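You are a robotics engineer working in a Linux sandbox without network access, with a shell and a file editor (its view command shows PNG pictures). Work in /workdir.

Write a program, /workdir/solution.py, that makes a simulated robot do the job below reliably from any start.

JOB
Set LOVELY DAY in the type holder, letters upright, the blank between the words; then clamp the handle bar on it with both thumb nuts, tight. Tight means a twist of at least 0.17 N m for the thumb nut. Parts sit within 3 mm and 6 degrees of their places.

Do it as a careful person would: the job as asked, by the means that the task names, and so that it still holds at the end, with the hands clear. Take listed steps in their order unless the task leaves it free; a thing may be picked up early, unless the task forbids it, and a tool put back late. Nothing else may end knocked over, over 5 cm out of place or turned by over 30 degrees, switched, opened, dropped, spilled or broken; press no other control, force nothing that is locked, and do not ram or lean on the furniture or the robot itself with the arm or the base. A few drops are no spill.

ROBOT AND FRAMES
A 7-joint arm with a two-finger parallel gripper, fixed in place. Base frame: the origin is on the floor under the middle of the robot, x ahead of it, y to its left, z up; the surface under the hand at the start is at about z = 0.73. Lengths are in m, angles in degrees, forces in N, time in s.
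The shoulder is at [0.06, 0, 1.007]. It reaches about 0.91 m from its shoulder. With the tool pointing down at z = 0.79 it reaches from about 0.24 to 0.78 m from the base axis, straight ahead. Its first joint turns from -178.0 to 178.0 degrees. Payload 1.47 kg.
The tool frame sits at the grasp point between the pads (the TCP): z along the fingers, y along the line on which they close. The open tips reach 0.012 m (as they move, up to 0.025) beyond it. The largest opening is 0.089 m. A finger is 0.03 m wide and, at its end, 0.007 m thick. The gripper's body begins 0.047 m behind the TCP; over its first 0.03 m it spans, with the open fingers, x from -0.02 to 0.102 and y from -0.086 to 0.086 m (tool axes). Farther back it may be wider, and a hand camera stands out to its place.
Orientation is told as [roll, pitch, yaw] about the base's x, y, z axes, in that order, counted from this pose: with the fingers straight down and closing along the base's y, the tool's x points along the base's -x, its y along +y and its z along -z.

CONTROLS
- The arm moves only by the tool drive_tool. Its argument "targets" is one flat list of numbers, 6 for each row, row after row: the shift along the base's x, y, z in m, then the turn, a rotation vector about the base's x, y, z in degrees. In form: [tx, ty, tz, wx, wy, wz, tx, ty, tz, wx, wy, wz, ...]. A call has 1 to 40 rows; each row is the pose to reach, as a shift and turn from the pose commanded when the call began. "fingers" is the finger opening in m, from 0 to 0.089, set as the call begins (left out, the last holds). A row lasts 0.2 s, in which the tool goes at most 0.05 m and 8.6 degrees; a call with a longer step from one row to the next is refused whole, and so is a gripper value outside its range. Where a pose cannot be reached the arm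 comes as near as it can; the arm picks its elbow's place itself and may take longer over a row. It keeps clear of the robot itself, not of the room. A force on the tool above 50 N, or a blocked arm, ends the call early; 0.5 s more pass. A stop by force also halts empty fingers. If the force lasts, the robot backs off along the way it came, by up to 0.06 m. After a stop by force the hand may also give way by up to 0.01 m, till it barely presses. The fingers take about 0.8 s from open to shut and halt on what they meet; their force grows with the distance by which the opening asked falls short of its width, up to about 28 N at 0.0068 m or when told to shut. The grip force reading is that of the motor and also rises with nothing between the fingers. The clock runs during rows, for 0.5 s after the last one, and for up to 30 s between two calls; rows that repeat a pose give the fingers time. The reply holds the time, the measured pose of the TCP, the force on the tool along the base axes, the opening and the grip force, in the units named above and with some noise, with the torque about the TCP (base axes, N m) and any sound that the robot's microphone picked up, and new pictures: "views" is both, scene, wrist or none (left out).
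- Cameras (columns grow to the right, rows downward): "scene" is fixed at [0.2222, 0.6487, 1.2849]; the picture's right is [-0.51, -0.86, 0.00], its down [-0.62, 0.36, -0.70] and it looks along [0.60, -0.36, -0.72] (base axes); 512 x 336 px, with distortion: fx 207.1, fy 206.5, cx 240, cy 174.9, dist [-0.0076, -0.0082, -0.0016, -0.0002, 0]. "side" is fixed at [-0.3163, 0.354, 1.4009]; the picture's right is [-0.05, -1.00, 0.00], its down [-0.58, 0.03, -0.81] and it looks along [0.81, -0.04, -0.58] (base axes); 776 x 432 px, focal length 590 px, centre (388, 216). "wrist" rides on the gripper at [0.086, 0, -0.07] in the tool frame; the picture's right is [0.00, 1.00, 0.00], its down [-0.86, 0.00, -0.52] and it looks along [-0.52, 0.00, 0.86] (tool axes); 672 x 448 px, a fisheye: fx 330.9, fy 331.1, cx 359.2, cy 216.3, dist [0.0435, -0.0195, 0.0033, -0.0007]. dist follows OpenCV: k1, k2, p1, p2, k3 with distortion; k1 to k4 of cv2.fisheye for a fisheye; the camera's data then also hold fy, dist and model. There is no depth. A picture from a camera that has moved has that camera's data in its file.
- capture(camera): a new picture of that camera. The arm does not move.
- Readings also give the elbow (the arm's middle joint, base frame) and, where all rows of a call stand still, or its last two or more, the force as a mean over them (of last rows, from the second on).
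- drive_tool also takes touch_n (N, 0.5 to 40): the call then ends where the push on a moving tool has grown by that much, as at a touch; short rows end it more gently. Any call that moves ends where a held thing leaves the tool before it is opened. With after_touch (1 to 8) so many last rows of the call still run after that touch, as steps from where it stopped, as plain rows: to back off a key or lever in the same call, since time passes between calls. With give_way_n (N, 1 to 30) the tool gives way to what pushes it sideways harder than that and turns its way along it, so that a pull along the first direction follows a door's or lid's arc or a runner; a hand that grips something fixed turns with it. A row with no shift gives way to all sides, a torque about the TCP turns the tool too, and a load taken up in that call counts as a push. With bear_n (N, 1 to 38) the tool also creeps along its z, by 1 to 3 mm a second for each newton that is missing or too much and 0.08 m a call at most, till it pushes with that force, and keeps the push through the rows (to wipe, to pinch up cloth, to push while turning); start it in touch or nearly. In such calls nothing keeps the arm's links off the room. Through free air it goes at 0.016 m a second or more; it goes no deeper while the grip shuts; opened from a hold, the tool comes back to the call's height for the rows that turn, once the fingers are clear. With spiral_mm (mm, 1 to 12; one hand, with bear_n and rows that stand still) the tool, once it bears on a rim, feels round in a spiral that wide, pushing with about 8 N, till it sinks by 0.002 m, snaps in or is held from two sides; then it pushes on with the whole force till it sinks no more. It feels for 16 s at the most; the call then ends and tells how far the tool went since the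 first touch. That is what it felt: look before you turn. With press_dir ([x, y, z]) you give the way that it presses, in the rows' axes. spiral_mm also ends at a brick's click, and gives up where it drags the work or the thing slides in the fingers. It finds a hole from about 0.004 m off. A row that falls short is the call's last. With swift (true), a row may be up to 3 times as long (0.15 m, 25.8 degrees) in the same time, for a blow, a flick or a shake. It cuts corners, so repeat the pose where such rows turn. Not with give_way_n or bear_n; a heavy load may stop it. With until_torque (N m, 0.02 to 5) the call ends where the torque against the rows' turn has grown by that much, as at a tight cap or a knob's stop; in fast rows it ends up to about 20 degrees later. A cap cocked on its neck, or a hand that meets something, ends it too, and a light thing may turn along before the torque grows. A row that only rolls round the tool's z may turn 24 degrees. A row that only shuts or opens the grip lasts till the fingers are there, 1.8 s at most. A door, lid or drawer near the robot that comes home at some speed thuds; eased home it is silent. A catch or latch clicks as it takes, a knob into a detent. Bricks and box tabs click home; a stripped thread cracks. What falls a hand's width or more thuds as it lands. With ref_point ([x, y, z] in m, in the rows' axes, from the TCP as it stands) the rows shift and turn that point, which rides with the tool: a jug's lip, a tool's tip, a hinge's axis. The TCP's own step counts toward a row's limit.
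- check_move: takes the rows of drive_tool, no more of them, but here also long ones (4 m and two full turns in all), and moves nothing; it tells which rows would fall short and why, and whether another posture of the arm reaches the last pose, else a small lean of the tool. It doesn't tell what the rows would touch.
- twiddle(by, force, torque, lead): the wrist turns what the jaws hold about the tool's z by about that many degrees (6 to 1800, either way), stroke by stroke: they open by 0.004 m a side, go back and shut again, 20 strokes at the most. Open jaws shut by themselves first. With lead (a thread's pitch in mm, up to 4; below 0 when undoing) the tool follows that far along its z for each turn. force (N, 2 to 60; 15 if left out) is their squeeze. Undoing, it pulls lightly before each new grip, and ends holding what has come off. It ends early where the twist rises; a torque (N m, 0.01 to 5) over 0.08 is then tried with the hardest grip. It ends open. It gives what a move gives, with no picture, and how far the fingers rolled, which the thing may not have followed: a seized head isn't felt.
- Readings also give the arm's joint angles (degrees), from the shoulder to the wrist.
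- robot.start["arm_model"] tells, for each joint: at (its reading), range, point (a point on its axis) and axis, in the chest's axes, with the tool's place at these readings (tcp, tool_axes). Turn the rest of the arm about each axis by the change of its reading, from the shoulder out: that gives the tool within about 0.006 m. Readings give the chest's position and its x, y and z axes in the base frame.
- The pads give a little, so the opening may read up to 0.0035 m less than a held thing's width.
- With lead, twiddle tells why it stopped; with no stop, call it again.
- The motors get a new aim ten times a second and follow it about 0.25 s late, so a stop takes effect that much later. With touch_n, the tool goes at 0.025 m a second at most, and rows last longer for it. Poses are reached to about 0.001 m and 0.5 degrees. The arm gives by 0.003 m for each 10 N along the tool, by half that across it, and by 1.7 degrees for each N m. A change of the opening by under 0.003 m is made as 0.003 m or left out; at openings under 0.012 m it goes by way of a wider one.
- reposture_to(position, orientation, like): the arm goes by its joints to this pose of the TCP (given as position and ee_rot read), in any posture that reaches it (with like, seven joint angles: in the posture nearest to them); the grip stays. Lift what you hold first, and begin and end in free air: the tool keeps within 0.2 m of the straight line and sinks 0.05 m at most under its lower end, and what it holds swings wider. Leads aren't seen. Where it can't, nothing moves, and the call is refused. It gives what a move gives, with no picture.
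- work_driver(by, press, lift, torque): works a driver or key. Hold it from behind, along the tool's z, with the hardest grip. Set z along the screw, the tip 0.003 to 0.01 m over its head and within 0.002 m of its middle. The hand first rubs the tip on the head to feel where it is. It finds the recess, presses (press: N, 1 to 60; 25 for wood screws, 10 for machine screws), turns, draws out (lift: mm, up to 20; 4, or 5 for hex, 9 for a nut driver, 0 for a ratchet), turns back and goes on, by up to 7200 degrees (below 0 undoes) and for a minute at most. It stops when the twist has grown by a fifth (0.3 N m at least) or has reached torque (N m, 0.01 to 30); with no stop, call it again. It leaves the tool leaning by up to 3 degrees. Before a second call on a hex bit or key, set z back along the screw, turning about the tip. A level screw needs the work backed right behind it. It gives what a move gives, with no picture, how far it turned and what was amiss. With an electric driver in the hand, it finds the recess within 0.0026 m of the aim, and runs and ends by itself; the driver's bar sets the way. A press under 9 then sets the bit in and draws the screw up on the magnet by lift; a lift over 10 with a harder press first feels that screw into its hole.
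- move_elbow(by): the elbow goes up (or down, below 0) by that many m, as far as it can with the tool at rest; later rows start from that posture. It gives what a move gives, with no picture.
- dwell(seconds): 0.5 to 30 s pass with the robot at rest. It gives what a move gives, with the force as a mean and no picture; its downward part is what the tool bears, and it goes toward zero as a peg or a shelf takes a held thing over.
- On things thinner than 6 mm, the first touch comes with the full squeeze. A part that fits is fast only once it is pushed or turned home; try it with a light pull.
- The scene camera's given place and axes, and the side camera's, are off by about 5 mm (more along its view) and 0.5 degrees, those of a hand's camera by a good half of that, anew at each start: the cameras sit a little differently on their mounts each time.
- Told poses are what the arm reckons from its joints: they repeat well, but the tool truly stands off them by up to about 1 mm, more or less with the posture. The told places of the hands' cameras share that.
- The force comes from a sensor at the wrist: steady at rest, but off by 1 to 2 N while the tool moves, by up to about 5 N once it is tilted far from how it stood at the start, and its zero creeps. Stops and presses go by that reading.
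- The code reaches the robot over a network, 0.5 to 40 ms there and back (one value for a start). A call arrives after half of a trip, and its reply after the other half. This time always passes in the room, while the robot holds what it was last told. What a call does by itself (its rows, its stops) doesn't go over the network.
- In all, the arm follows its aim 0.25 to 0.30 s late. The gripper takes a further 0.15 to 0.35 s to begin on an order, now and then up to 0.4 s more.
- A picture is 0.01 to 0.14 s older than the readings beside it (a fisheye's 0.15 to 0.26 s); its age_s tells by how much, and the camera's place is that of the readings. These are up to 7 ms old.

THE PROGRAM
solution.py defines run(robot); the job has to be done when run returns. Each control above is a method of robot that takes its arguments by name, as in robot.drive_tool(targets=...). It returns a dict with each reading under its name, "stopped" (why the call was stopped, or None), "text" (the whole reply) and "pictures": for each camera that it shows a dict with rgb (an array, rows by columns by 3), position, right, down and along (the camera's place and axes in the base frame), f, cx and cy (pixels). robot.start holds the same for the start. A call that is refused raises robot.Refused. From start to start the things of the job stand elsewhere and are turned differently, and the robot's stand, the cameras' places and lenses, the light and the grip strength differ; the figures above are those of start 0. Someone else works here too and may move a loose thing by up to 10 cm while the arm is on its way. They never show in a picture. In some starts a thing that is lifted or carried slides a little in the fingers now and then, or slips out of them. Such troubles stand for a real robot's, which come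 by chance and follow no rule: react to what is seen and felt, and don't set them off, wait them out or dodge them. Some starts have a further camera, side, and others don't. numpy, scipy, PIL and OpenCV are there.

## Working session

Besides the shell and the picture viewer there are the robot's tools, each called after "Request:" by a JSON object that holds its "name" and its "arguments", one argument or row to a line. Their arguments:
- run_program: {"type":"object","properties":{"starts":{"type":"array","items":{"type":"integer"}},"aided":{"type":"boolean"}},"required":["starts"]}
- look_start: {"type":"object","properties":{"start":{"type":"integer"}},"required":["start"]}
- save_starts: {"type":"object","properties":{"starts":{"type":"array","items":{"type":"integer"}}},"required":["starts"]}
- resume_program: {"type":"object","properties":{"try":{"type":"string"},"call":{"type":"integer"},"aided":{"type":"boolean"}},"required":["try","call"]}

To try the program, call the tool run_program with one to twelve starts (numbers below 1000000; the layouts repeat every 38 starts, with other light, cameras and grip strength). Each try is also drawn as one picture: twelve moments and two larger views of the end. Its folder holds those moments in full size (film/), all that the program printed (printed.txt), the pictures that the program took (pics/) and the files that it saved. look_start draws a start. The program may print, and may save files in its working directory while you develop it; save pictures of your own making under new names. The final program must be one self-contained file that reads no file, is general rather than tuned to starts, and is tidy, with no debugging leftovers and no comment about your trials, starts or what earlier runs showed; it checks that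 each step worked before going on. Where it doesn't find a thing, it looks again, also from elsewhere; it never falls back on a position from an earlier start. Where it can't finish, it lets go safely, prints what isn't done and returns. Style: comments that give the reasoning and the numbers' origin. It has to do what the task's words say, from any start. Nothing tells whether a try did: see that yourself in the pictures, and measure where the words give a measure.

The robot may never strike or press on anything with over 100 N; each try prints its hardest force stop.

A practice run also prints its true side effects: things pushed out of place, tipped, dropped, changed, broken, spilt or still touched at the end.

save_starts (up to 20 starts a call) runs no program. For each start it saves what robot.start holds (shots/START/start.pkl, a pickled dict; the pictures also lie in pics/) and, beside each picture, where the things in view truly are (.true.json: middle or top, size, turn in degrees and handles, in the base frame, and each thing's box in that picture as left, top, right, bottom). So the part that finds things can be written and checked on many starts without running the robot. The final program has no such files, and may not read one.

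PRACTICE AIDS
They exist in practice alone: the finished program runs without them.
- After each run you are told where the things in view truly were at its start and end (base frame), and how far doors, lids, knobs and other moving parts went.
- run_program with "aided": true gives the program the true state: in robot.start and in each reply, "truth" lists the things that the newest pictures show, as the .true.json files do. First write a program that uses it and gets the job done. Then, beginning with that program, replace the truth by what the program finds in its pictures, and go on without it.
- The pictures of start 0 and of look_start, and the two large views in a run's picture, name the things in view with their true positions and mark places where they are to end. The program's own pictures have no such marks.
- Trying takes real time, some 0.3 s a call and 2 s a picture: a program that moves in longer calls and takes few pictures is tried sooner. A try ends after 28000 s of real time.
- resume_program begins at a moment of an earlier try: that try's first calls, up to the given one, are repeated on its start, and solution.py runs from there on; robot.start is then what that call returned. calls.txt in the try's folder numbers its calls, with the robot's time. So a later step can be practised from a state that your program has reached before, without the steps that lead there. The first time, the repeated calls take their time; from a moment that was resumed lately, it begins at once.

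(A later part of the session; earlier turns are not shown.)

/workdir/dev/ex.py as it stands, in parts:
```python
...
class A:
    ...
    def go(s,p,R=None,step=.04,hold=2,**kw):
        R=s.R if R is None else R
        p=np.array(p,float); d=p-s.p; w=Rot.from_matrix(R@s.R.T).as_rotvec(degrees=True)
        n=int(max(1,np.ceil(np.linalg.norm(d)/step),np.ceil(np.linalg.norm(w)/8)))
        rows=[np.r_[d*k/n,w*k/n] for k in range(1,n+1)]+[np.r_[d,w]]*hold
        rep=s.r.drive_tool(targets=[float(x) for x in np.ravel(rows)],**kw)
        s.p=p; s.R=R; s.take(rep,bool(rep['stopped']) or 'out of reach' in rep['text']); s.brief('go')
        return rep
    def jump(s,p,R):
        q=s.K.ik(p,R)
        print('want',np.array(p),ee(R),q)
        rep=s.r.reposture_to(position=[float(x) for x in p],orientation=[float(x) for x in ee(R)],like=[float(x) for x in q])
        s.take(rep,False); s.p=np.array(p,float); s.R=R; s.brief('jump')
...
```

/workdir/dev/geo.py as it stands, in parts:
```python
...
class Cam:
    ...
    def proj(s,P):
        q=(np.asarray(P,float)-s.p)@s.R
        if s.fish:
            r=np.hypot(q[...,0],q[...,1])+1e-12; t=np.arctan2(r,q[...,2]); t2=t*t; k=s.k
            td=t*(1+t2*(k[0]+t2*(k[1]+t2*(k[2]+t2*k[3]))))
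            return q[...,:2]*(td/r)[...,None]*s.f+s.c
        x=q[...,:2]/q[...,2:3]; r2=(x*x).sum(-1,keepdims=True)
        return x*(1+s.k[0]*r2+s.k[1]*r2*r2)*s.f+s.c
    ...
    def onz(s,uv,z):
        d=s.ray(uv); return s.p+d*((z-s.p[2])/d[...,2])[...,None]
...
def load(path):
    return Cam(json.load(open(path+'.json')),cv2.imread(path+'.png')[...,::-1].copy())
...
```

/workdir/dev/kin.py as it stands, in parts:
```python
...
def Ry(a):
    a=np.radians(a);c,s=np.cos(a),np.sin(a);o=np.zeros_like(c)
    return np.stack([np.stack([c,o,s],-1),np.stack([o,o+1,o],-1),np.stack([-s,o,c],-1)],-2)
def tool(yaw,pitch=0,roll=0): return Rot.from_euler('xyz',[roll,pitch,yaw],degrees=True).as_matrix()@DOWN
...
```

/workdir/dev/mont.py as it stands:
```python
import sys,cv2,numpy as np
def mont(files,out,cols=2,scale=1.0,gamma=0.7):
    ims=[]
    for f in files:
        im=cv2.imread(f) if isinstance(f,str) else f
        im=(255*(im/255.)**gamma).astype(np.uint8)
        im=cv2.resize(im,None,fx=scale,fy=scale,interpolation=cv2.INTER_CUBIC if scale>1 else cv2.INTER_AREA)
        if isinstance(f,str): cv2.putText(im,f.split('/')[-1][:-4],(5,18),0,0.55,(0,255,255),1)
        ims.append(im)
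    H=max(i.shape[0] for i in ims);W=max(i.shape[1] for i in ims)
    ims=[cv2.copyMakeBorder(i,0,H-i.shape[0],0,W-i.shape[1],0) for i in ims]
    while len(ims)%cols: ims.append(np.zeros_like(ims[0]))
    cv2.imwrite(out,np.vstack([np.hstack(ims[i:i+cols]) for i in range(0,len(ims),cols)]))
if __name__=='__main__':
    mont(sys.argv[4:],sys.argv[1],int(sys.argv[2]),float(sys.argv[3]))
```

Request:
{"name": "run_program", "arguments": {
  "starts": [16],
  "aided": true
}}

```text
start 16: the program ran to its end; ended at 70 s after 57 calls; force stops 0; side effects: none; picture: runs/005_start16/film.png
truly, at the start (base frame, m): type holder middle [0.359, 0.339, 0.756], turned -93.0 degrees; letter block middle [0.181, 0.429, 0.747], turned 137.0 degrees; letter block middle [0.294, 0.679, 0.747], turned -38.0 degrees; letter block middle [0.452, 0.447, 0.747], turned 156.0 degrees; blank block middle [0.417, 0.613, 0.745], turned 126.0 degrees; letter block middle [0.07, 0.504, 0.747], turned 18.0 degrees; letter block middle [0.107, 0.573, 0.747], turned -28.0 degrees; letter block middle [0.199, 0.398, 0.747], turned 137.0 degrees; letter block middle [0.525, 0.525, 0.747], turned -100.0 degrees; letter block middle [0.414, 0.491, 0.747], turned -120.0 degrees; letter block middle [0.573, 0.514, 0.747], turned -124.0 degrees; handle bar middle [0.543, 0.425, 0.757], turned -45.0 degrees; thumb nut middle [0.616, 0.465, 0.738], turned -34.0 degrees; thumb nut middle [0.533, 0.129, 0.738], turned -106.0 degrees; type rest middle [0.267, 0.532, 0.739], turned -45.0 degrees
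truly, at the end (base frame, m): type holder middle [0.359, 0.339, 0.756], turned -93.0 degrees; letter block middle [0.181, 0.429, 0.747], turned 137.0 degrees; letter block middle [0.294, 0.679, 0.747], turned -38.0 degrees; letter block middle [0.452, 0.447, 0.747], turned 156.0 degrees; blank block middle [0.417, 0.613, 0.745], turned 126.0 degrees; letter block middle [0.07, 0.504, 0.747], turned 18.0 degrees; letter block middle [0.107, 0.573, 0.747], turned -28.0 degrees; letter block middle [0.199, 0.398, 0.747], turned 137.0 degrees; letter block middle [0.525, 0.525, 0.747], turned -100.0 degrees; letter block middle [0.414, 0.491, 0.747], turned -120.0 degrees; letter block middle [0.573, 0.514, 0.747], turned -124.0 degrees; handle bar middle [0.543, 0.425, 0.757], turned -45.0 degrees; thumb nut middle [0.616, 0.465, 0.738], turned -34.0 degrees; thumb nut middle [0.533, 0.129, 0.738], turned -106.0 degrees; type rest middle [0.267, 0.532, 0.739], turned -45.0 degrees; nut block middle [0.603, 0.196, 0.741], turned -45.0 degrees
338, 0.9301] [0.2, -0.1, -3.0] F [-0.1, 0.4, 0.2] M [-0.06, -0.02, 0.0] w 0.0201 0.1 q [76.7, -0.1, -29.1, 123.4, 0.0, 56.4, -129.4]  []
go 49.1 [0.369, 0.3376, 0.8261] [0.1, -0.1, -3.0] F [0.09, 0.58, -0.3] M [-0.04, -0.02, 0.01] w 0.0201 0.0 q [73.8, 11.1, -26.4, 130.2, 7.6, 39.9, -135.1]  []
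go 51.7 [0.369, 0.3386, 0.9304] [0.1, -0.1, -3.0] F [-0.17, 0.14, 0.17] M [-0.06, -0.02, 0.0] w 0.0201 0.1 q [73.5, 0.0, -25.9, 123.2, 0.0, 56.6, -129.4]  []
want [0.3585 0.329  0.93  ] [  0.   0. -93.] [ 53.4406  -2.4416  -5.6043 126.0612  -0.2863  56.369  -39.    ]
jump 54.2 [0.3584, 0.3285, 0.9304] [0.0, 0.1, -92.8] F [-0.2, 0.4, 0.0] M [-0.06, -0.03, 0.0] w 0.0201 0.0 q [69.4, -2.8, -21.4, 126.2, -1.2, 56.3, -38.5]  []
go 55.7 [0.3581, 0.3287, 0.8259] [0.0, 0.1, -92.7] F [0.21, 0.47, -0.51] M [-0.04, -0.01, 0.0] w 0.0201 0.1 q [67.6, 8.3, -19.8, 133.2, 4.5, 39.1, -42.8]  []
go 58.3 [0.3582, 0.3289, 0.9307] [0.0, 0.1, -92.7] F [-0.33, -0.02, 0.34] M [-0.04, -0.03, 0.0] w 0.0201 0.1 q [66.9, -2.7, -18.9, 126.1, -1.0, 56.4, -38.7]  []
want [0.349  0.3395 0.93  ] [  0.   0. 177.] [ 47.0734  -2.1281   2.4897 125.7198   0.111   56.4063  52.5   ]
jump 60.8 [0.3491, 0.3393, 0.9302] [0.0, 0.0, 177.1] F [-0.3, 0.2, 0.1] M [-0.03, -0.05, 0.0] w 0.0201 0.0 q [63.0, -2.2, -13.3, 125.7, -0.6, 56.5, 52.9]  []
go 62.3 [0.3496, 0.3391, 0.8258] [0.0, 0.0, 177.2] F [0.03, 0.61, -0.15] M [-0.06, -0.02, 0.0] w 0.0201 0.1 q [61.5, 8.4, -12.0, 132.7, 2.8, 39.1, 50.2]  []
go 64.9 [0.3494, 0.3392, 0.93] [0.0, 0.0, 177.2] F [-0.39, 0.19, 0.37] M [-0.06, -0.04, 0.01] w 0.0201 0.1 q [60.9, -2.2, -11.2, 125.7, -0.5, 56.4, 52.7]  []
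want [0.3595 0.349  0.93  ] [ 0.  0. 87.] [ 29.8272   0.4777  19.5686 122.7656  -0.1912  56.7845 142.5   ]
jump 67.4 [0.3601, 0.3491, 0.9298] [-0.1, 0.1, 86.8] F [-0.2, 0.6, -0.1] M [-0.09, -0.04, -0.01] w 0.0201 0.0 q [57.6, 0.6, -8.3, 122.6, -0.1, 56.8, 142.6]  []
go 68.9 [0.3591, 0.3486, 0.8259] [-0.1, 0.2, 86.9] F [-0.11, 0.56, -0.39] M [-0.04, -0.02, 0.0] w 0.0201 0.0 q [56.6, 10.5, -7.2, 129.7, 1.7, 40.0, 141.2]  []
{'name': 'blank block', 'centre': [0.417, 0.613, 0.745], 'size': [0.016, 0.02, 0.03], 'yaw': 126.0, 'tilt': 0, 'foot_top_z': [0.73, 0.76]}
{'name': 'thumb nut', 'centre': [0.616, 0.465, 0.738], 'size': [0.025, 0.025, 0.017], 'yaw': -34.0, 'tilt': 0, 'foot_top_z': [0.73, 0.747], 'box': [394, 383, 408, 395]}
{'name': 'thumb nut', 'centre': [0.533, 0.129, 0.738], 'size': [0.025, 0.025, 0.017], 'yaw': -106.0, 'tilt': 0, 'foot_top_z': [0.73, 0.747]}
```

```bash
cd /workdir/runs/005_start16; head -42 printed.txt | cut -c1-260; ls pics/*.png | tr '\n' ' '; cd /workdir; python3 dev/mont.py pics/a.png 2 1.1 $(ls runs/005_start16/pics/*side.png | tail -4) $(ls runs/005_start16/pics/*wrist.png | sed -n 2,5p)
```

```text
go 2.0 [0.0808, 0.3817, 1.012] [0.1, 0.0, 0.0] F [0.0, 0.0, 0.0] M [-0.01, 0.0, 0.01] w 0.0201 0.1 q [86.4, -18.4, 0.5, 128.1, 0.1, 70.2, -93.2]  []
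[ 0.9118 -0.2189  1.7924] [-0.461   0.4634 -0.7568]
want [0.15 0.42 1.  ] [0. 0. 0.] [  78.6596   -8.8033   -0.7125  121.0222   -0.1178   67.7805 -102.    ]
jump 3.6 [0.1498, 0.4198, 0.9999] [0.0, 0.0, 0.0] F [0.1, 0.2, 0.1] M [-0.03, 0.01, 0.0] w 0.0201 0.1 q [77.3, -8.9, 0.6, 121.1, 0.1, 67.7, -102.1]  []
want [0.15 0.42 1.  ] [  0.   0. -90.] [ 78.6596  -8.8033  -0.7125 121.0222  -0.1178  67.7805 -12.    ]
jump 9.0 [0.1499, 0.4204, 1.0] [0.0, 0.0, -90.0] F [0.0, 0.2, 0.3] M [-0.03, 0.01, 0.0] w 0.0201 0.1 q [74.4, -8.7, 3.3, 120.9, 0.6, 67.8, -12.5]  []
want [0.15 0.42 1.  ] [   0.    0. -180.] [ 78.6596  -8.8033  -0.7125 121.0222  -0.1178  67.7805  78.    ]
jump 13.5 [0.1503, 0.4197, 0.9999] [-0.1, -0.1, 179.9] F [0.0, 0.1, -0.1] M [-0.01, 0.0, 0.01] w 0.0201 0.0 q [73.0, -8.9, 4.5, 121.2, 0.8, 67.6, 77.2]  []
go 16.7 [0.1503, 0.4197, 0.9998] [-0.1, -0.1, -180.0] F [0.06, 0.14, -0.06] M [0.0, 0.01, 0.01] w 0.0201 0.0 q [73.0, -8.9, 4.5, 121.1, 0.8, 67.6, 77.1]  []
want [0.4667 0.4667 0.93  ] [  0. -10.  25.] [  56.977    23.9818   -8.0503   94.2681   -1.1607   52.8812 -154.5   ]
jump 21.9 [0.4666, 0.4663, 0.9301] [0.0, -10.1, 24.8] F [-0.7, -0.1, -0.7] M [0.0, -0.11, -0.01] w 0.0201 0.0 q [54.4, 23.8, -5.0, 94.4, -2.8, 52.8, -153.3]  []
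go 23.4 [0.4662, 0.4665, 0.8495] [0.1, -10.0, 24.8] F [0.06, 0.37, -0.24] M [-0.01, 0.02, 0.0] w 0.0201 0.0 q [53.3, 29.4, -3.8, 99.7, -3.6, 41.9, -152.1]  []
go 26.0 [0.4665, 0.4664, 0.9299] [0.1, -10.1, 24.8] F [0.03, 0.05, 0.13] M [-0.05, 0.0, -0.02] w 0.0201 0.1 q [52.3, 23.7, -2.5, 94.4, -4.0, 52.8, -152.5]  []
want [0.3606 0.5728 0.93  ] [  0. -10.  30.] [  70.986    30.2967   -9.0774   84.5913   -1.1078   57.068  -146.    ]
jump 27.8 [0.3623, 0.5719, 0.9301] [-0.1, -10.2, 29.9] F [0.0, 0.1, 0.0] M [-0.03, 0.0, -0.01] w 0.0201 0.1 q [68.2, 30.1, -5.6, 84.7, -3.4, 57.0, -144.7]  []
go 30.1 [0.3612, 0.5727, 0.8498] [-0.1, -10.2, 29.9] F [-0.19, 0.32, -0.1] M [-0.04, -0.03, -0.02] w 0.0201 0.0 q [67.3, 35.1, -4.3, 90.2, -4.5, 46.4, -143.1]  []
go 32.6 [0.361, 0.5728, 0.9305] [-0.1, -10.2, 29.9] F [-0.1, -0.02, 0.4] M [-0.01, 0.0, -0.01] w 0.0201 0.1 q [68.0, 30.1, -5.1, 84.6, -3.8, 57.0, -144.3]  []
want [0.3182 0.6718 0.93  ] [  0. -30.  45.] [  88.3834   35.6085  -21.552    87.0532   -2.739    32.4929 -149.5   ]
jump 33.8 [0.3176, 0.6718, 0.9297] [-0.2, -30.1, 44.9] F [-0.4, 0.3, -0.2] M [-0.02, -0.06, -0.04] w 0.0201 0.0 q [85.7, 35.1, -18.1, 86.9, -6.8, 32.8, -146.8]  []
go 35.4 [0.318, 0.6719, 0.8502] [-0.1, -30.2, 44.9] F [-0.13, 0.46, -0.22] M [-0.01, -0.04, -0.01] w 0.0201 0.1 q [84.6, 41.6, -17.0, 90.1, -8.4, 23.2, -143.5]  []
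go 41.1 [0.3708, 0.7242, 0.8502] [-0.1, -30.2, 44.9] F [-1.1, -1.6, 0.9] M [-0.02, -0.04, -0.02] w 0.0201 0.0 q [77.3, 56.0, -13.8, 64.1, -3.7, 33.6, -150.0] stopped in row 21: the force on the tool changed by as much as was asked; the commanded pose now lies 
tip 0.7998214118874507 0.7738932073198036
go 44.7 [0.3144, 0.6678, 0.85] [0.0, -30.0, 44.9] F [-0.62, -0.29, 0.03] M [0.02, -0.02, -0.01] w 0.0201 0.2 q [85.1, 40.8, -17.2, 91.5, -8.3, 22.8, -143.5]  []
{'name': 'type holder', 'centre': [0.359, 0.339, 0.756], 'size': [0.264, 0.052, 0.052], 'yaw': -93.0, 'tilt': 0, 'foot_top_z': [0.73, 0.782], 'box': [248, 284, 423, 329]}
go 46.1 [0.3139, 0.6676, 0.9304] [0.0, -30.0, 45.0] F [-0.16, 0.25, 0.27] M [-0.02, -0.03, -0.02] w 0.0201 0.0 q [86.1, 34.0, -18.0, 88.6, -7.2, 32.2, -146.5]  []
want [0.369  0.3385 0.93  ] [ 0.  0. -3.] [  82.0214    0.1916  -34.4504  123.1057    0.1296   56.7364 -129.5   ]
jump 47.6 [0.3688, 0.338, 0.9301] [0.2, -0.1, -3.0] F [-0.1, 0.4, 0.2] M [-0.06, -0.02, 0.0] w 0.0201 0.1 q [76.7, -0.1, -29.1, 123.4, 0.0, 56.4, -129.4]  []
go 49.1 [0.369, 0.3376, 0.8261] [0.1, -0.1, -3.0] F [0.09, 0.58, -0.3] M [-0.04, -0.02, 0.01] w 0.0201 0.0 q [73.8, 11.1, -26.4, 130.2, 7.6, 39.9, -135.1]  []
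go 51.7 [0.369, 0.3386, 0.9304] [0.1, -0.1, -3.0] F [-0.17, 0.14, 0.17] M [-0.06, -0.02, 0.0] w 0.0201 0.1 q [73.5, 0.0, -25.9, 123.2, 0.0, 56.6, -129.4]  []
want [0.3585 0.329  0.93  ] [  0.   0. -93.] [ 53.4406  -2.4416  -5.6043 126.0612  -0.2863  56.369  -39.    ]
jump 54.2 [0.3584, 0.3285, 0.9304] [0.0, 0.1, -92.8] F [-0.2, 0.4, 0.0] M [-0.06, -0.03, 0.0] w 0.0201 0.0 q [69.4, -2.8, -21.4, 126.2, -1.2, 56.3, -38.5]  []
go 55.7 [0.3581, 0.3287, 0.8259] [0.0, 0.1, -92.7] F [0.21, 0.47, -0.51] M [-0.04, -0.01, 0.0] w 0.0201 0.1 q [67.6, 8.3, -19.8, 133.2, 4.5, 39.1, -42.8]  []
go 58.3 [0.3582, 0.3289, 0.9307] [0.0, 0.1, -92.7] F [-0.33, -0.02, 0.34] M [-0.04, -0.03, 0.0] w 0.0201 0.1 q [66.9, -2.7, -18.9, 126.1, -1.0, 56.4, -38.7]  []
want [0.349  0.3395 0.93  ] [  0.   0. 177.] [ 47.0734  -2.1281   2.4897 125.7198   0.111   56.4063  52.5   ]
jump 60.8 [0.3491, 0.3393, 0.9302] [0.0, 0.0, 177.1] F [-0.3, 0.2, 0.1] M [-0.03, -0.05, 0.0] w 0.0201 0.0 q [63.0, -2.2, -13.3, 125.7, -0.6, 56.5, 52.9]  []
go 62.3 [0.3496, 0.3391, 0.8258] [0.0, 0.0, 177.2] F [0.03, 0.61, -0.15] M [-0.06, -0.02, 0.0] w 0.0201 0.1 q [61.5, 8.4, -12.0, 132.7, 2.8, 39.1, 50.2]  []
go 64.9 [0.3494, 0.3392, 0.93] [0.0, 0.0, 177.2] F [-0.39, 0.19, 0.37] M [-0.06, -0.04, 0.01] w 0.0201 0.1 q [60.9, -2.2, -11.2, 125.7, -0.5, 56.4, 52.7]  []
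want [0.3595 0.349  0.93  ] [ 0.  0. 87.] [ 29.8272   0.4777  19.5686 122.7656  -0.1912  56.7845 142.5   ]
jump 67.4 [0.3601, 0.3491, 0.9298] [-0.1, 0.1, 86.8] F [-0.2, 0.6, -0.1] M [-0.09, -0.04, -0.01] w 0.0201 0.0 q [57.6, 0.6, -8.3, 122.6, -0.1, 56.8, 142.6]  []
go 68.9 [0.3591, 0.3486, 0.8259] [-0.1, 0.2, 86.9] F [-0.11, 0.56, -0.39] M [-0.04, -0.02, 0.0] w 0.0201 0.0 q [56.6, 10.5, -7.2, 129.7, 1.7, 40.0, 141.2]  []
{'name': 'blank block', 'centre': [0.417, 0.613, 0.745], 'size': [0.016, 0.02, 0.03], 'yaw': 126.0, 'tilt': 0, 'foot_top_z': [0.73, 0.76]}
{'name': 'thumb nut', 'centre': [0.616, 0.465, 0.738], 'size': [0.025, 0.025, 0.017], 'yaw': -34.0, 'tilt': 0, 'foot_top_z': [0.73, 0.747], 'box': [394, 383, 408, 395]}
pics/000_scene.png pics/000_side.png pics/000_wrist.png pics/004_side.png pics/007_scene.png pics/010_side.png pics/013_scene.png pics/016_side.png pics/018_scene.png pics/024_wrist.png pics/030_wrist.png pics/036_wrist.png pics/040_wrist.png pics/042_side.png pics/049_wrist.png pics/055_wrist.png pics/061_wrist.png pics/067_wrist.png 
```

View /workdir/pics/a.png

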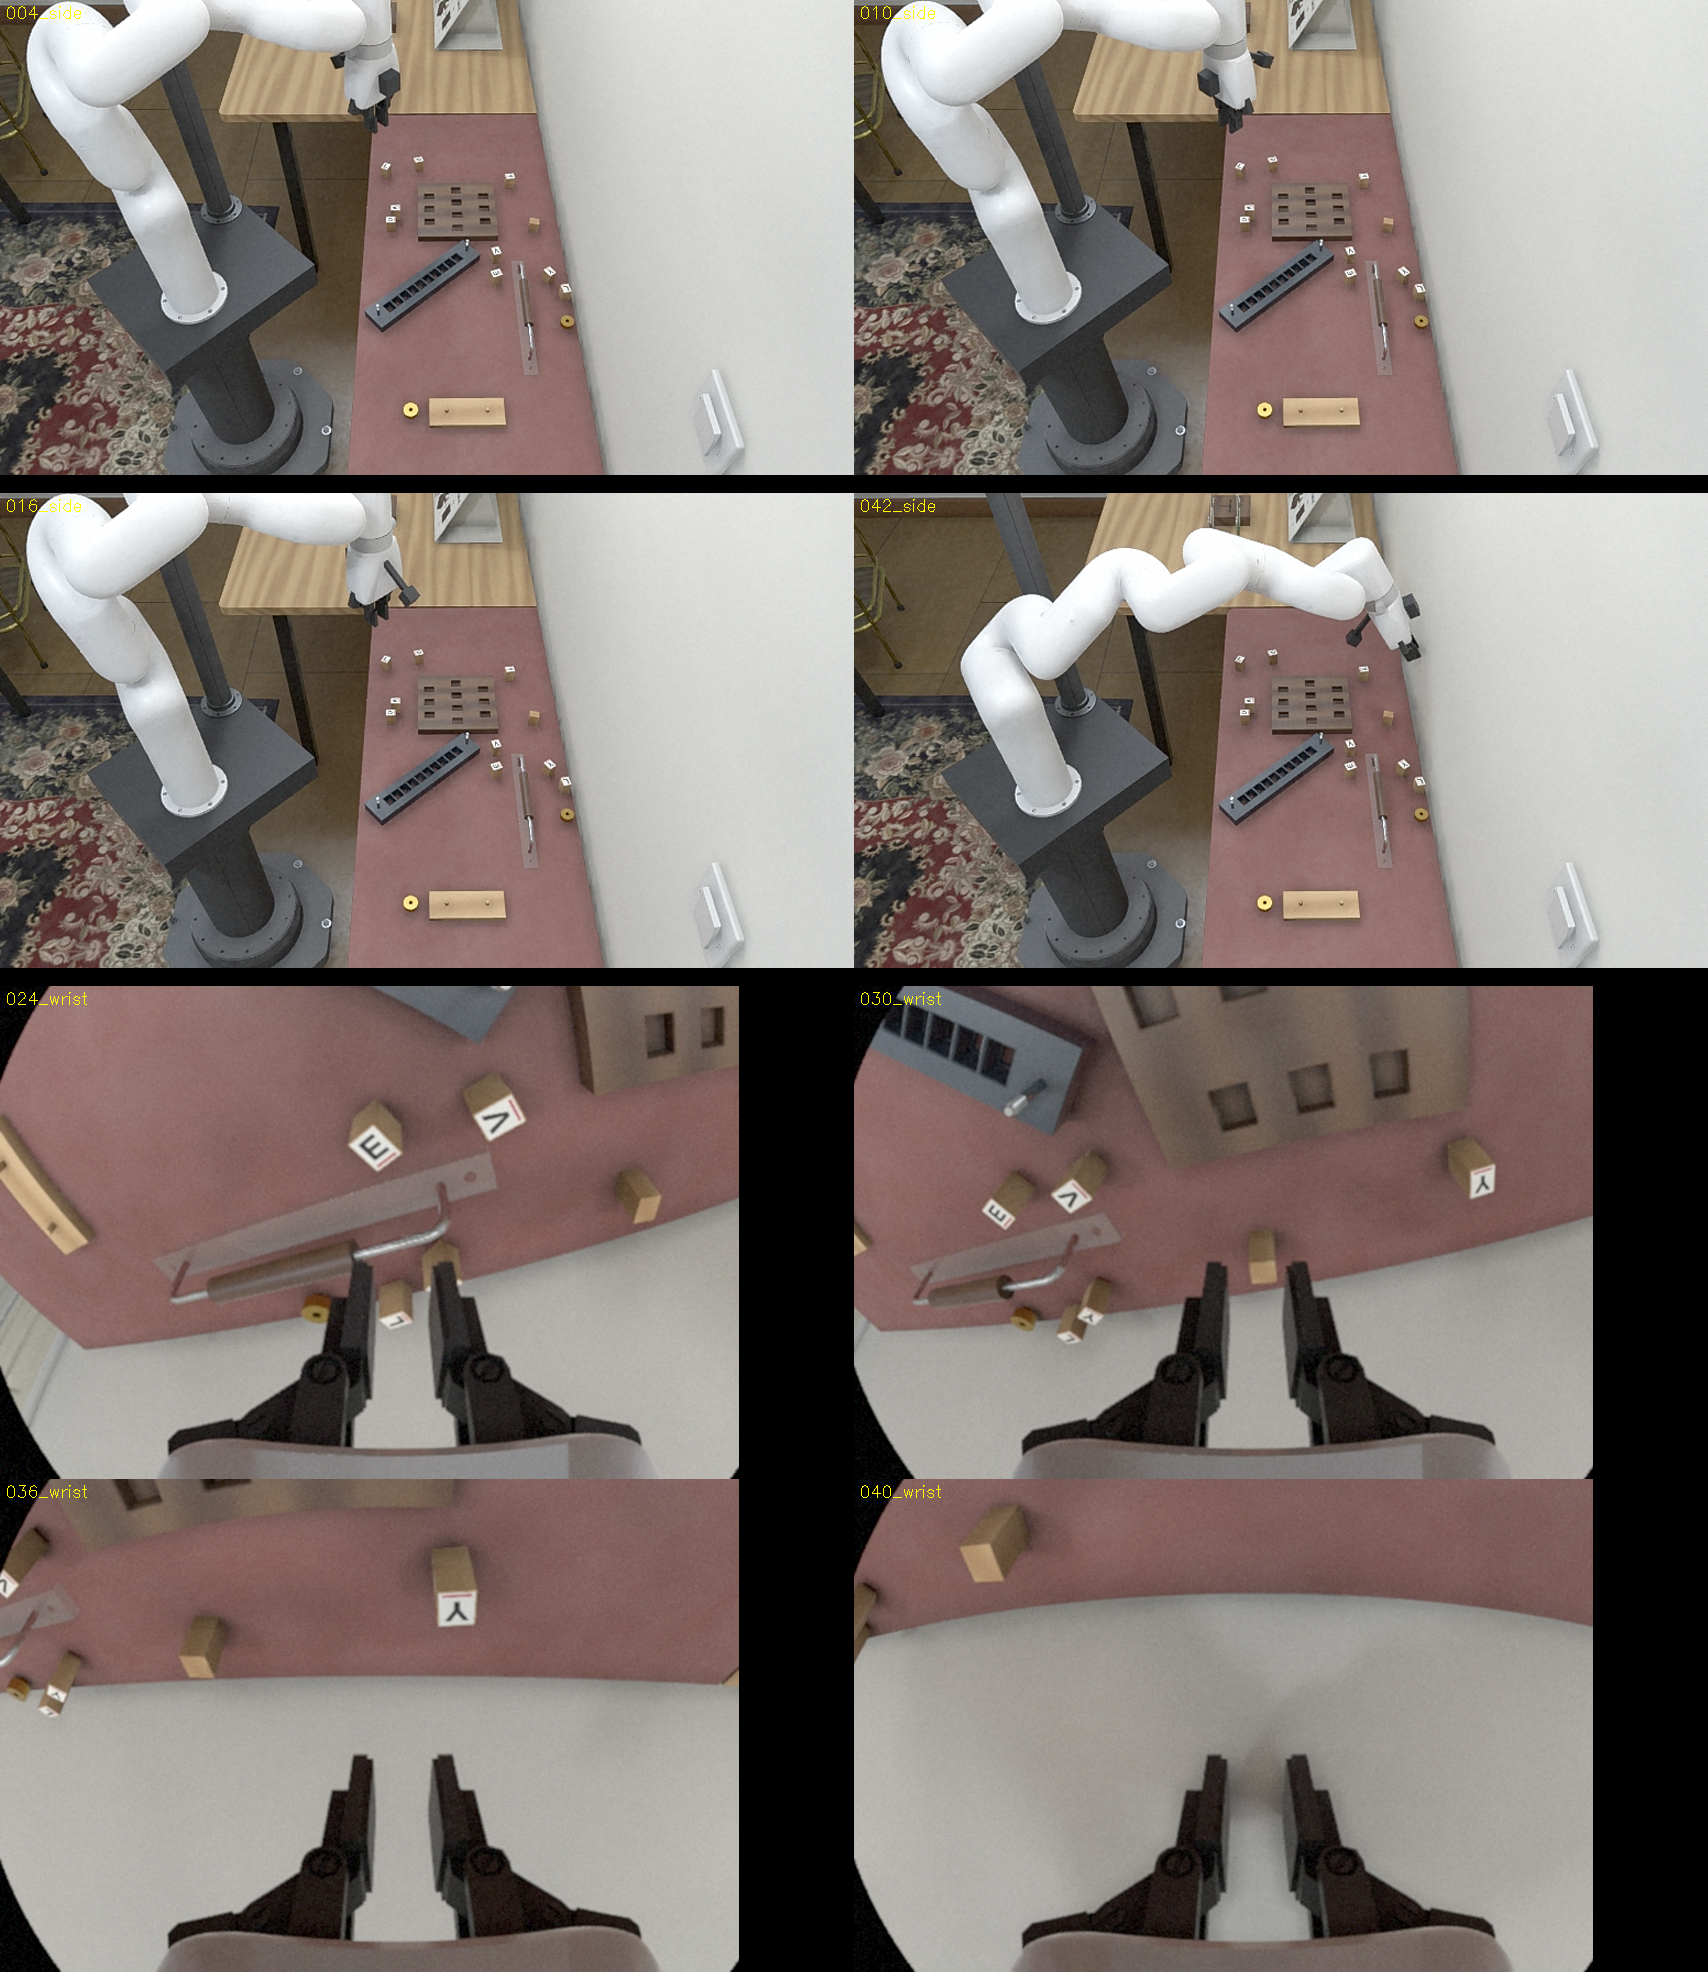

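```bash
cd /workdir; cat > dev/t5.py <<'E'
import sys; sys.path.insert(0,'/workdir/dev')
from geo import *; from kin import *; from mont import mont
S=pickle.load(open('runs/005_start16/shots.pkl','rb'))
print([(i,s['tcp'],s['ee'],s['rgb'].shape) for i,s in enumerate(S)][:3], S[0].keys())
n=np.array([1,1,0])/2**.5
for i in (8,9):
    c=Cam(S[i]); im=c.rgb.astype(float); r=im[...,0]/(im[...,1]+1)
    for u in (200,300,400,500):
        v=np.nonzero(r[:250,u]>1.2)[0].max()+.5; print(i,u,v,c.onz([u,v],.73)@n)
ims=[]
for i in (0,2,4,1,3,5):
    c=Cam(S[i]); u,v=c.proj([.15,.42,1.08]).astype(int)
    h=60 if i%2==0 else 60
    im=cv2.copyMakeBorder(c.rgb,100,100,100,100,0)[v+100-h-20:v+100+h,u+100-h:u+100+h,::-1]
    ims.append(im)
mont(ims,'pics/a.png',3,4)
mont([S[i]['rgb'][...,::-1] for i in (11,12,13,14)],'pics/b.png',2,1.4)
E
python3 dev/t5.py
```

```text
[(0, None, None, (432, 776, 3)), (1, None, None, (336, 512, 3)), (2, None, None, (432, 776, 3))] dict_keys(['position', 'right', 'down', 'along', 'f', 'cx', 'cy', 'age_s', 'rgb', 'tcp', 'ee', 'truth', 'width', 'q'])
8 200 181.5 0.7852304798524125
8 300 179.5 0.7854098969416913
8 400 178.5 0.7842983370374464
8 500 180.5 0.7843891486251374
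9 200 111.5 0.7879096681388058
9 300 104.5 0.7875857754004318
9 400 103.5 0.787222976641642
9 500 108.5 0.786808974010564
```

View /workdir/pics/a.png

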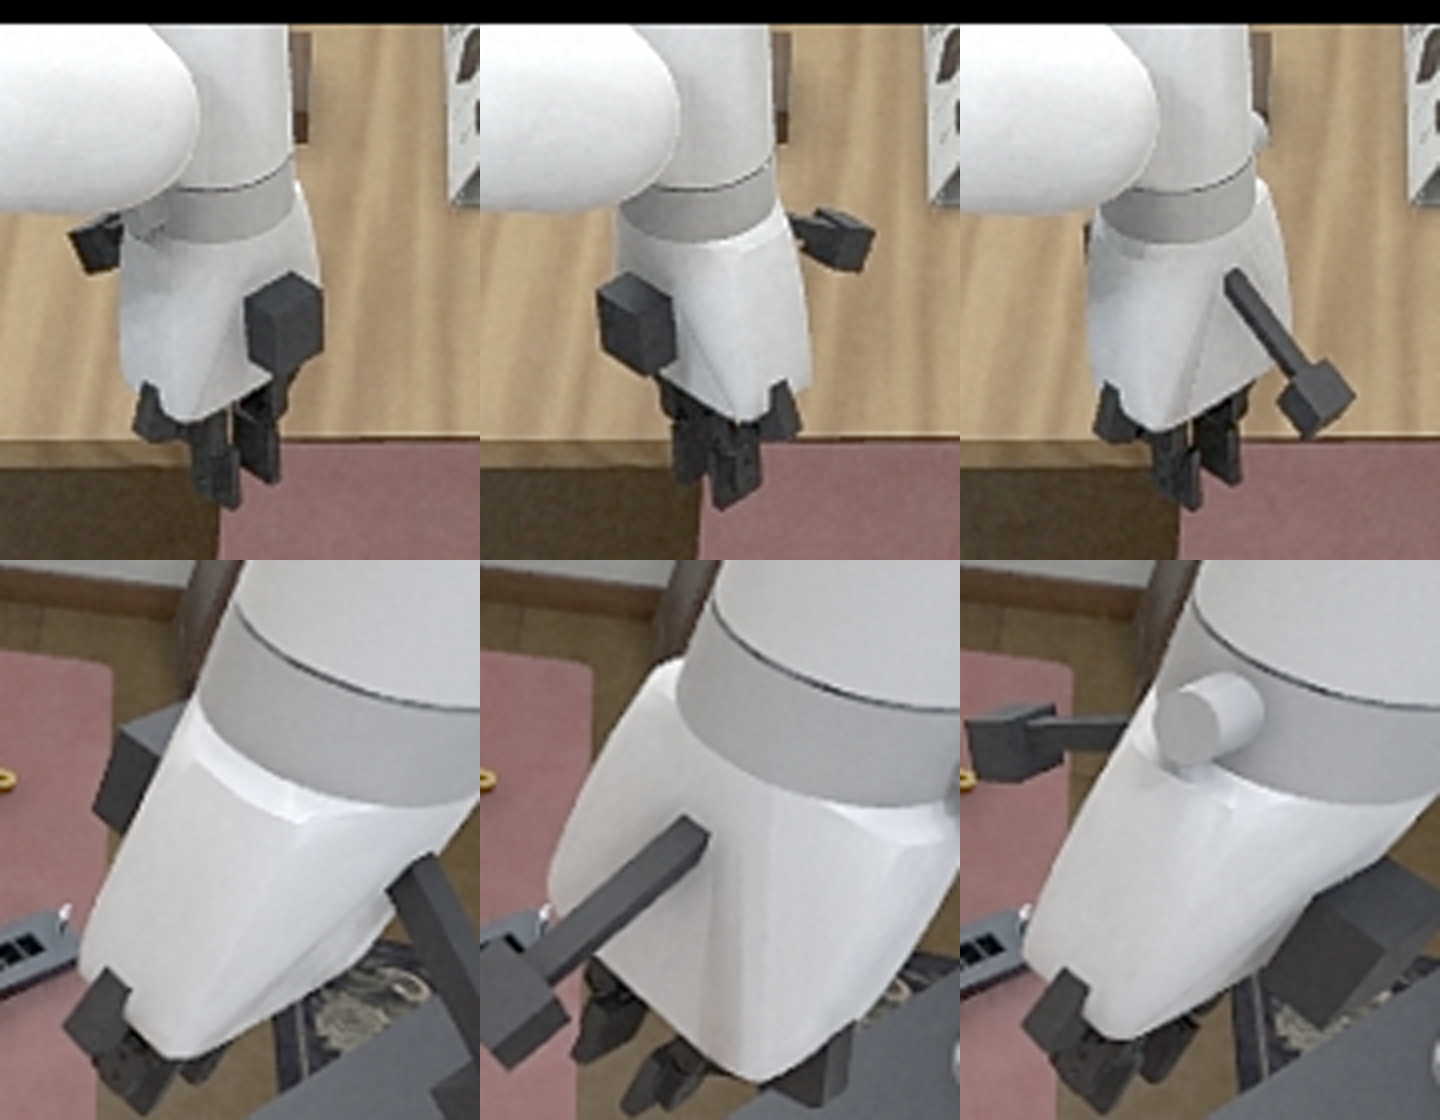

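View /workdir/pics/b.png

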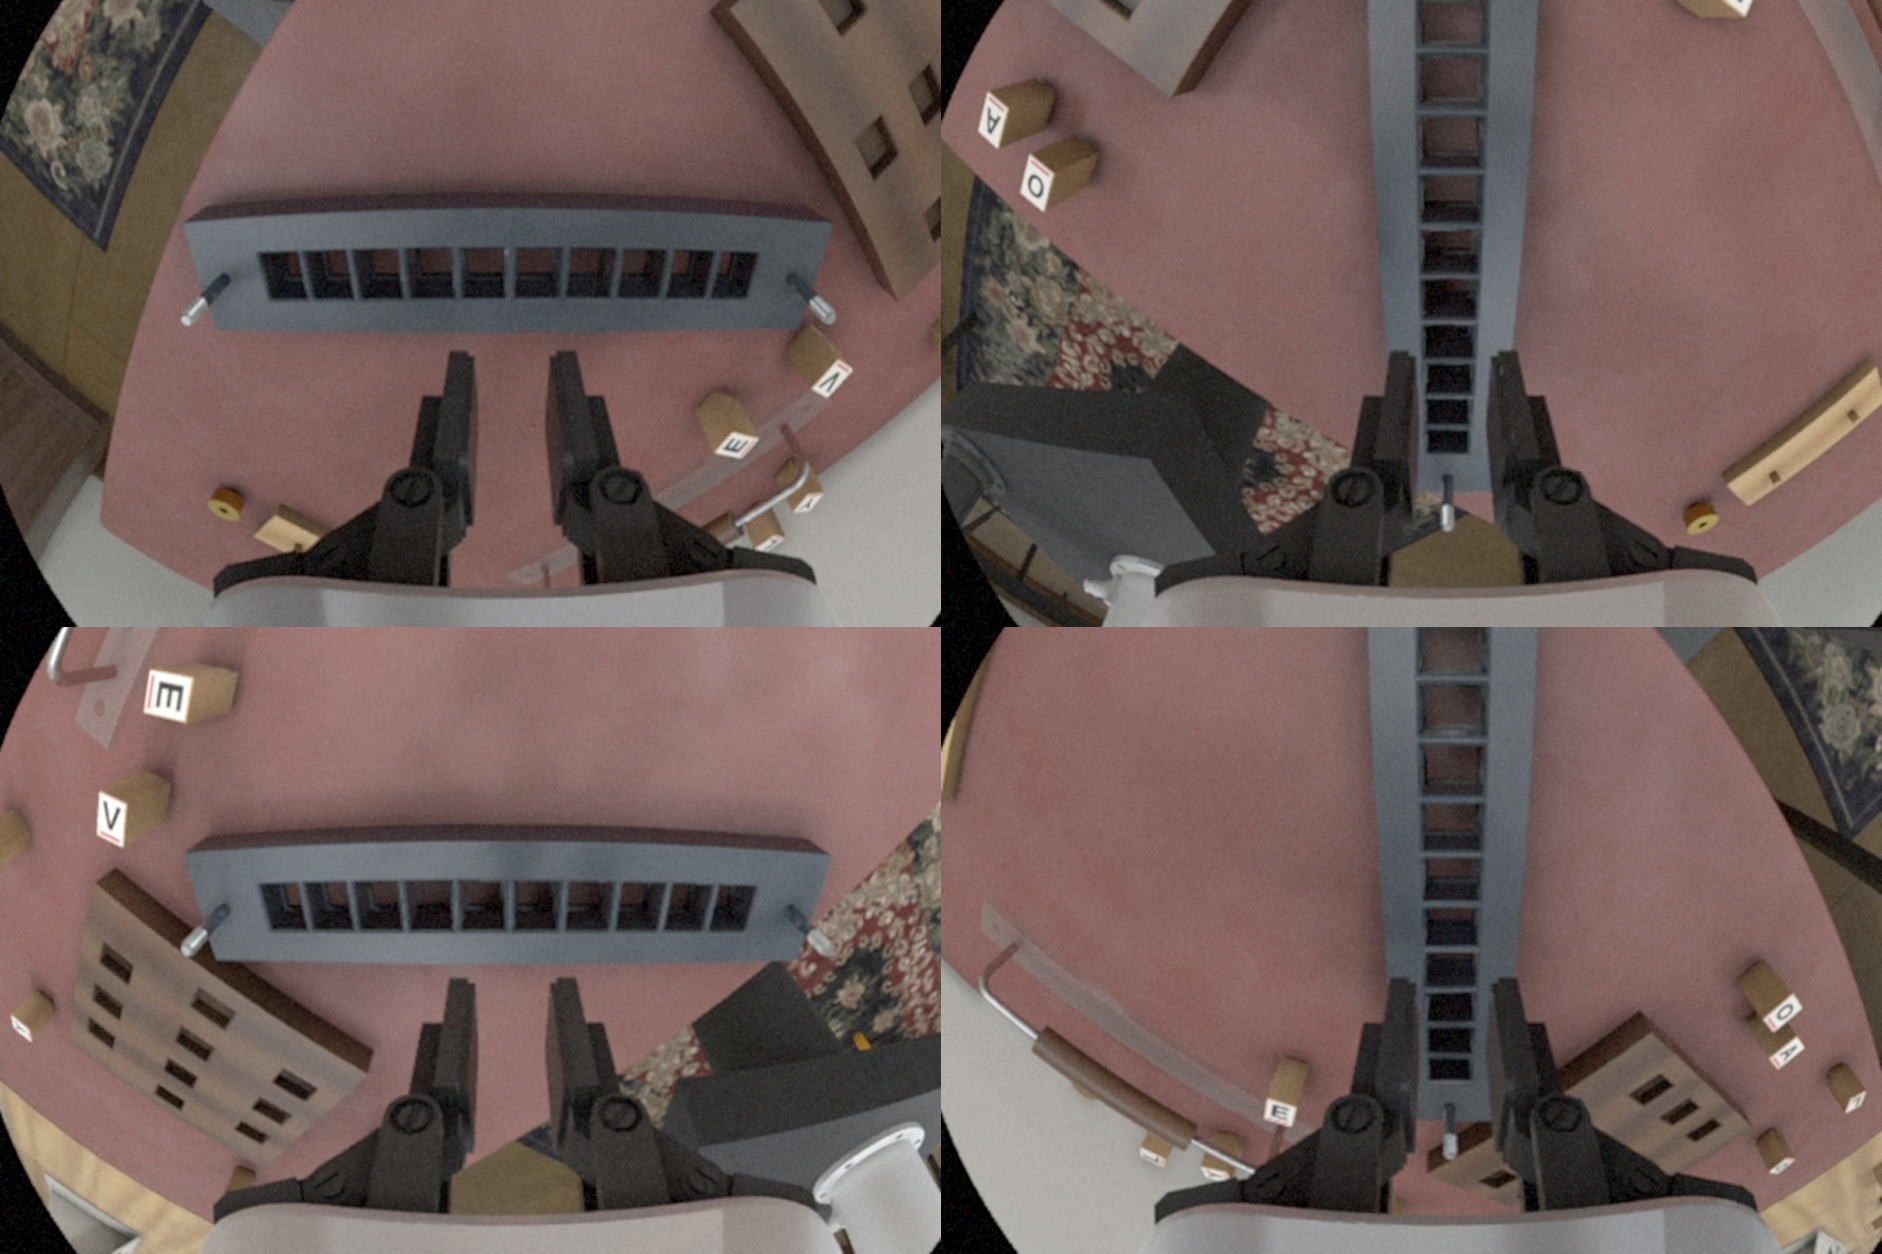

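```bash
cd /workdir; cat > dev/t6.py <<'E'
import sys,itertools; sys.path.insert(0,'/workdir/dev')
from geo import *; from kin import *; from mont import mont
S=pickle.load(open('runs/005_start16/shots.pkl','rb'))
w=.02
B=[(-.015,.015,w/2,w/2+.007,.005,.025),(-.015,.015,w/2,w/2+.013,-.025,.005),(-.015,.015,w/2,w/2+.033,-.047,-.025),(-.012,.012,0,.062,-.075,-.047),
(-.022,.022,0,.052,-.09,-.06),(-.038,.038,0,.048,-.15,-.09),(.07,.104,0,.014,-.095,-.062),(-.068,-.03,0,.016,-.13,-.085),(-.04,.04,0,.04,-.25,-.15)]
ims=[]
for i in (0,2,4,1,3,5):
    c=Cam(S[i]); u,v=c.proj([.15,.42,1.08]).astype(int); R=tool([0,-90,-180][i//2]); p=np.array([.15,.42,1.])
    h=60;k=5
    im=cv2.copyMakeBorder(c.rgb,100,100,100,100,0)[v+100-h-20:v+100+h,u+100-h:u+100+h,::-1]
    im=cv2.resize(im,None,fx=k,fy=k,interpolation=cv2.INTER_CUBIC)
    for j,b in enumerate(B):
      for sg in (1,-1):
        ys=(b[2]*sg,b[3]*sg) if b[2] else (-b[3],b[3])
        C=np.array(list(itertools.product(b[:2],ys,b[4:])))
        uv=(c.proj(C@R.T+p)-[u-h,v-h-20]+.5)*k
        cv2.polylines(im,[cv2.convexHull(uv.astype(np.int32))],True,[(0,0,255),(0,200,0),(255,0,0)][j%3],1)
    ims.append(im)
mont(ims,'pics/a.png',3,1)
E
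python3 dev/t6.py
```

```text
(no output)
```

View /workdir/pics/a.png

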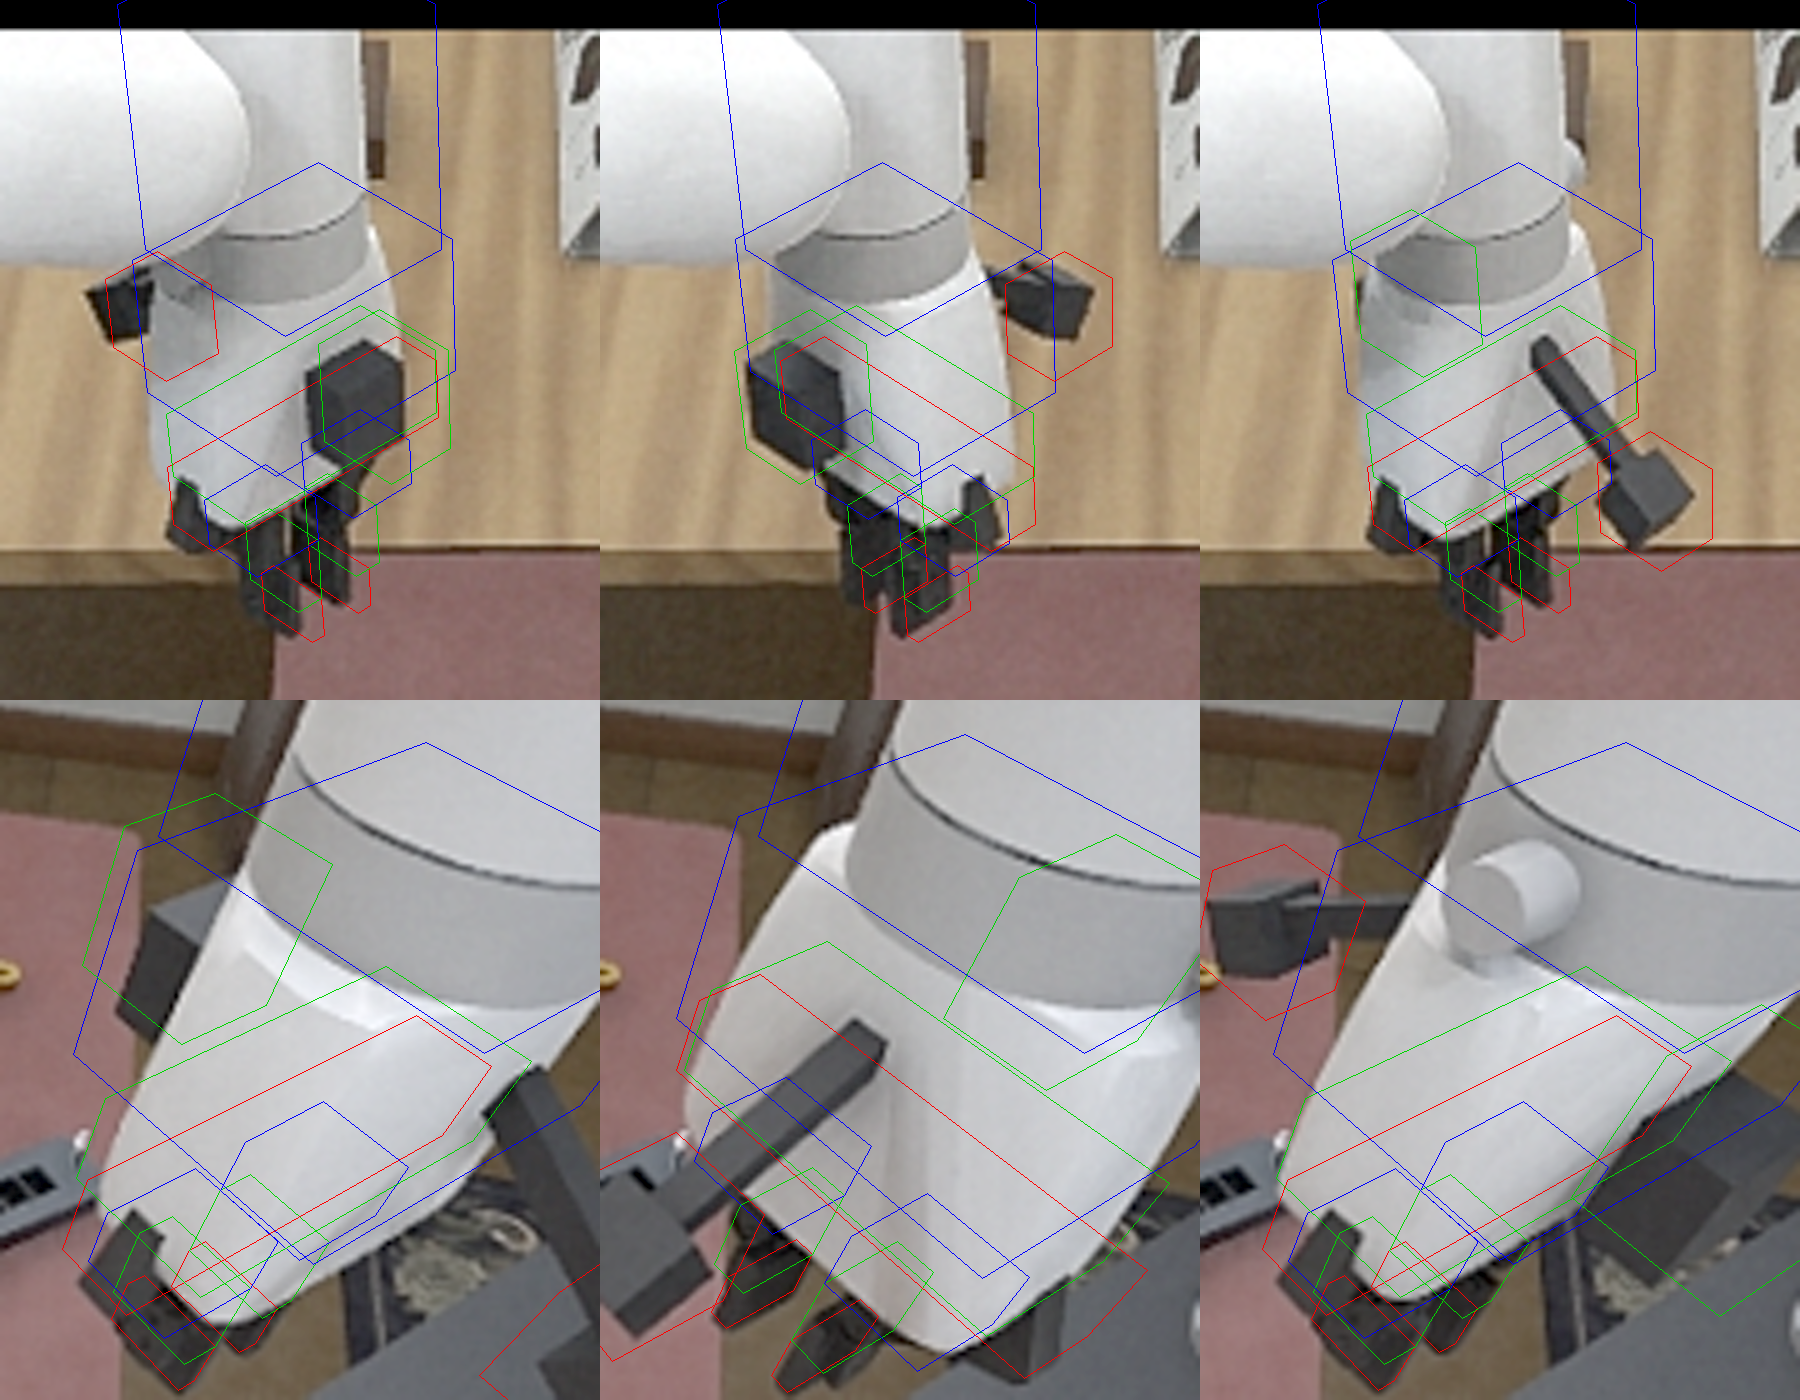

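```bash
cd /workdir; cat > solution.py <<'E'
import sys; sys.path.insert(0,'/workdir/dev')
from ex import *
def run(robot):
    a=A(robot)
    a.go(a.p+[-.05,0,.03],fingers=0.03)
    res=[]
    for tilt in (0,15,30,45):
        for yaw in (-15,-30,-45,-60,-90,-120,-150,-180,-210,-240,-270,-300,-330):
            if tilt==45 and yaw not in(-30,-90,-150,-180): continue
            R=Ry(-tilt)@tool(yaw)
            # coarse support of a padded model
            pts=np.array([[.11,.016,-.06],[.11,-.016,-.06],[.02,.07,-.05],[.02,-.07,-.05],[-.02,.07,-.05],[-.02,-.07,-.05],[-.07,.02,-.08],[-.07,-.02,-.08],[.016,.024,.026],[-.016,.024,.026],[.016,-.024,.026],[-.016,-.024,.026]])
            s=max((pts@R.T)[:,0].max(),.06 if tilt==0 else 0)
            p=np.array([.695-s-.012,0.15,.95])
            try:
                a.jump(np.array([.52,.15,1.0]),R)
                a.go(p)
                r=a.go(p+[.06,0,0],step=.002,touch_n=2)
                res.append((tilt,yaw,a.mp.copy(),a.mR.copy(),r['stopped']))
                print('RES',tilt,yaw,round(.7-a.mp[0],4),r['contact_force'],r['moment'])
                a.go([.52,.15,1.0])
            except Exception as e: print('RES',tilt,yaw,'fail',e)
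    pickle.dump(res,open('res.pkl','wb'))
E
```

```text
(no output)
```

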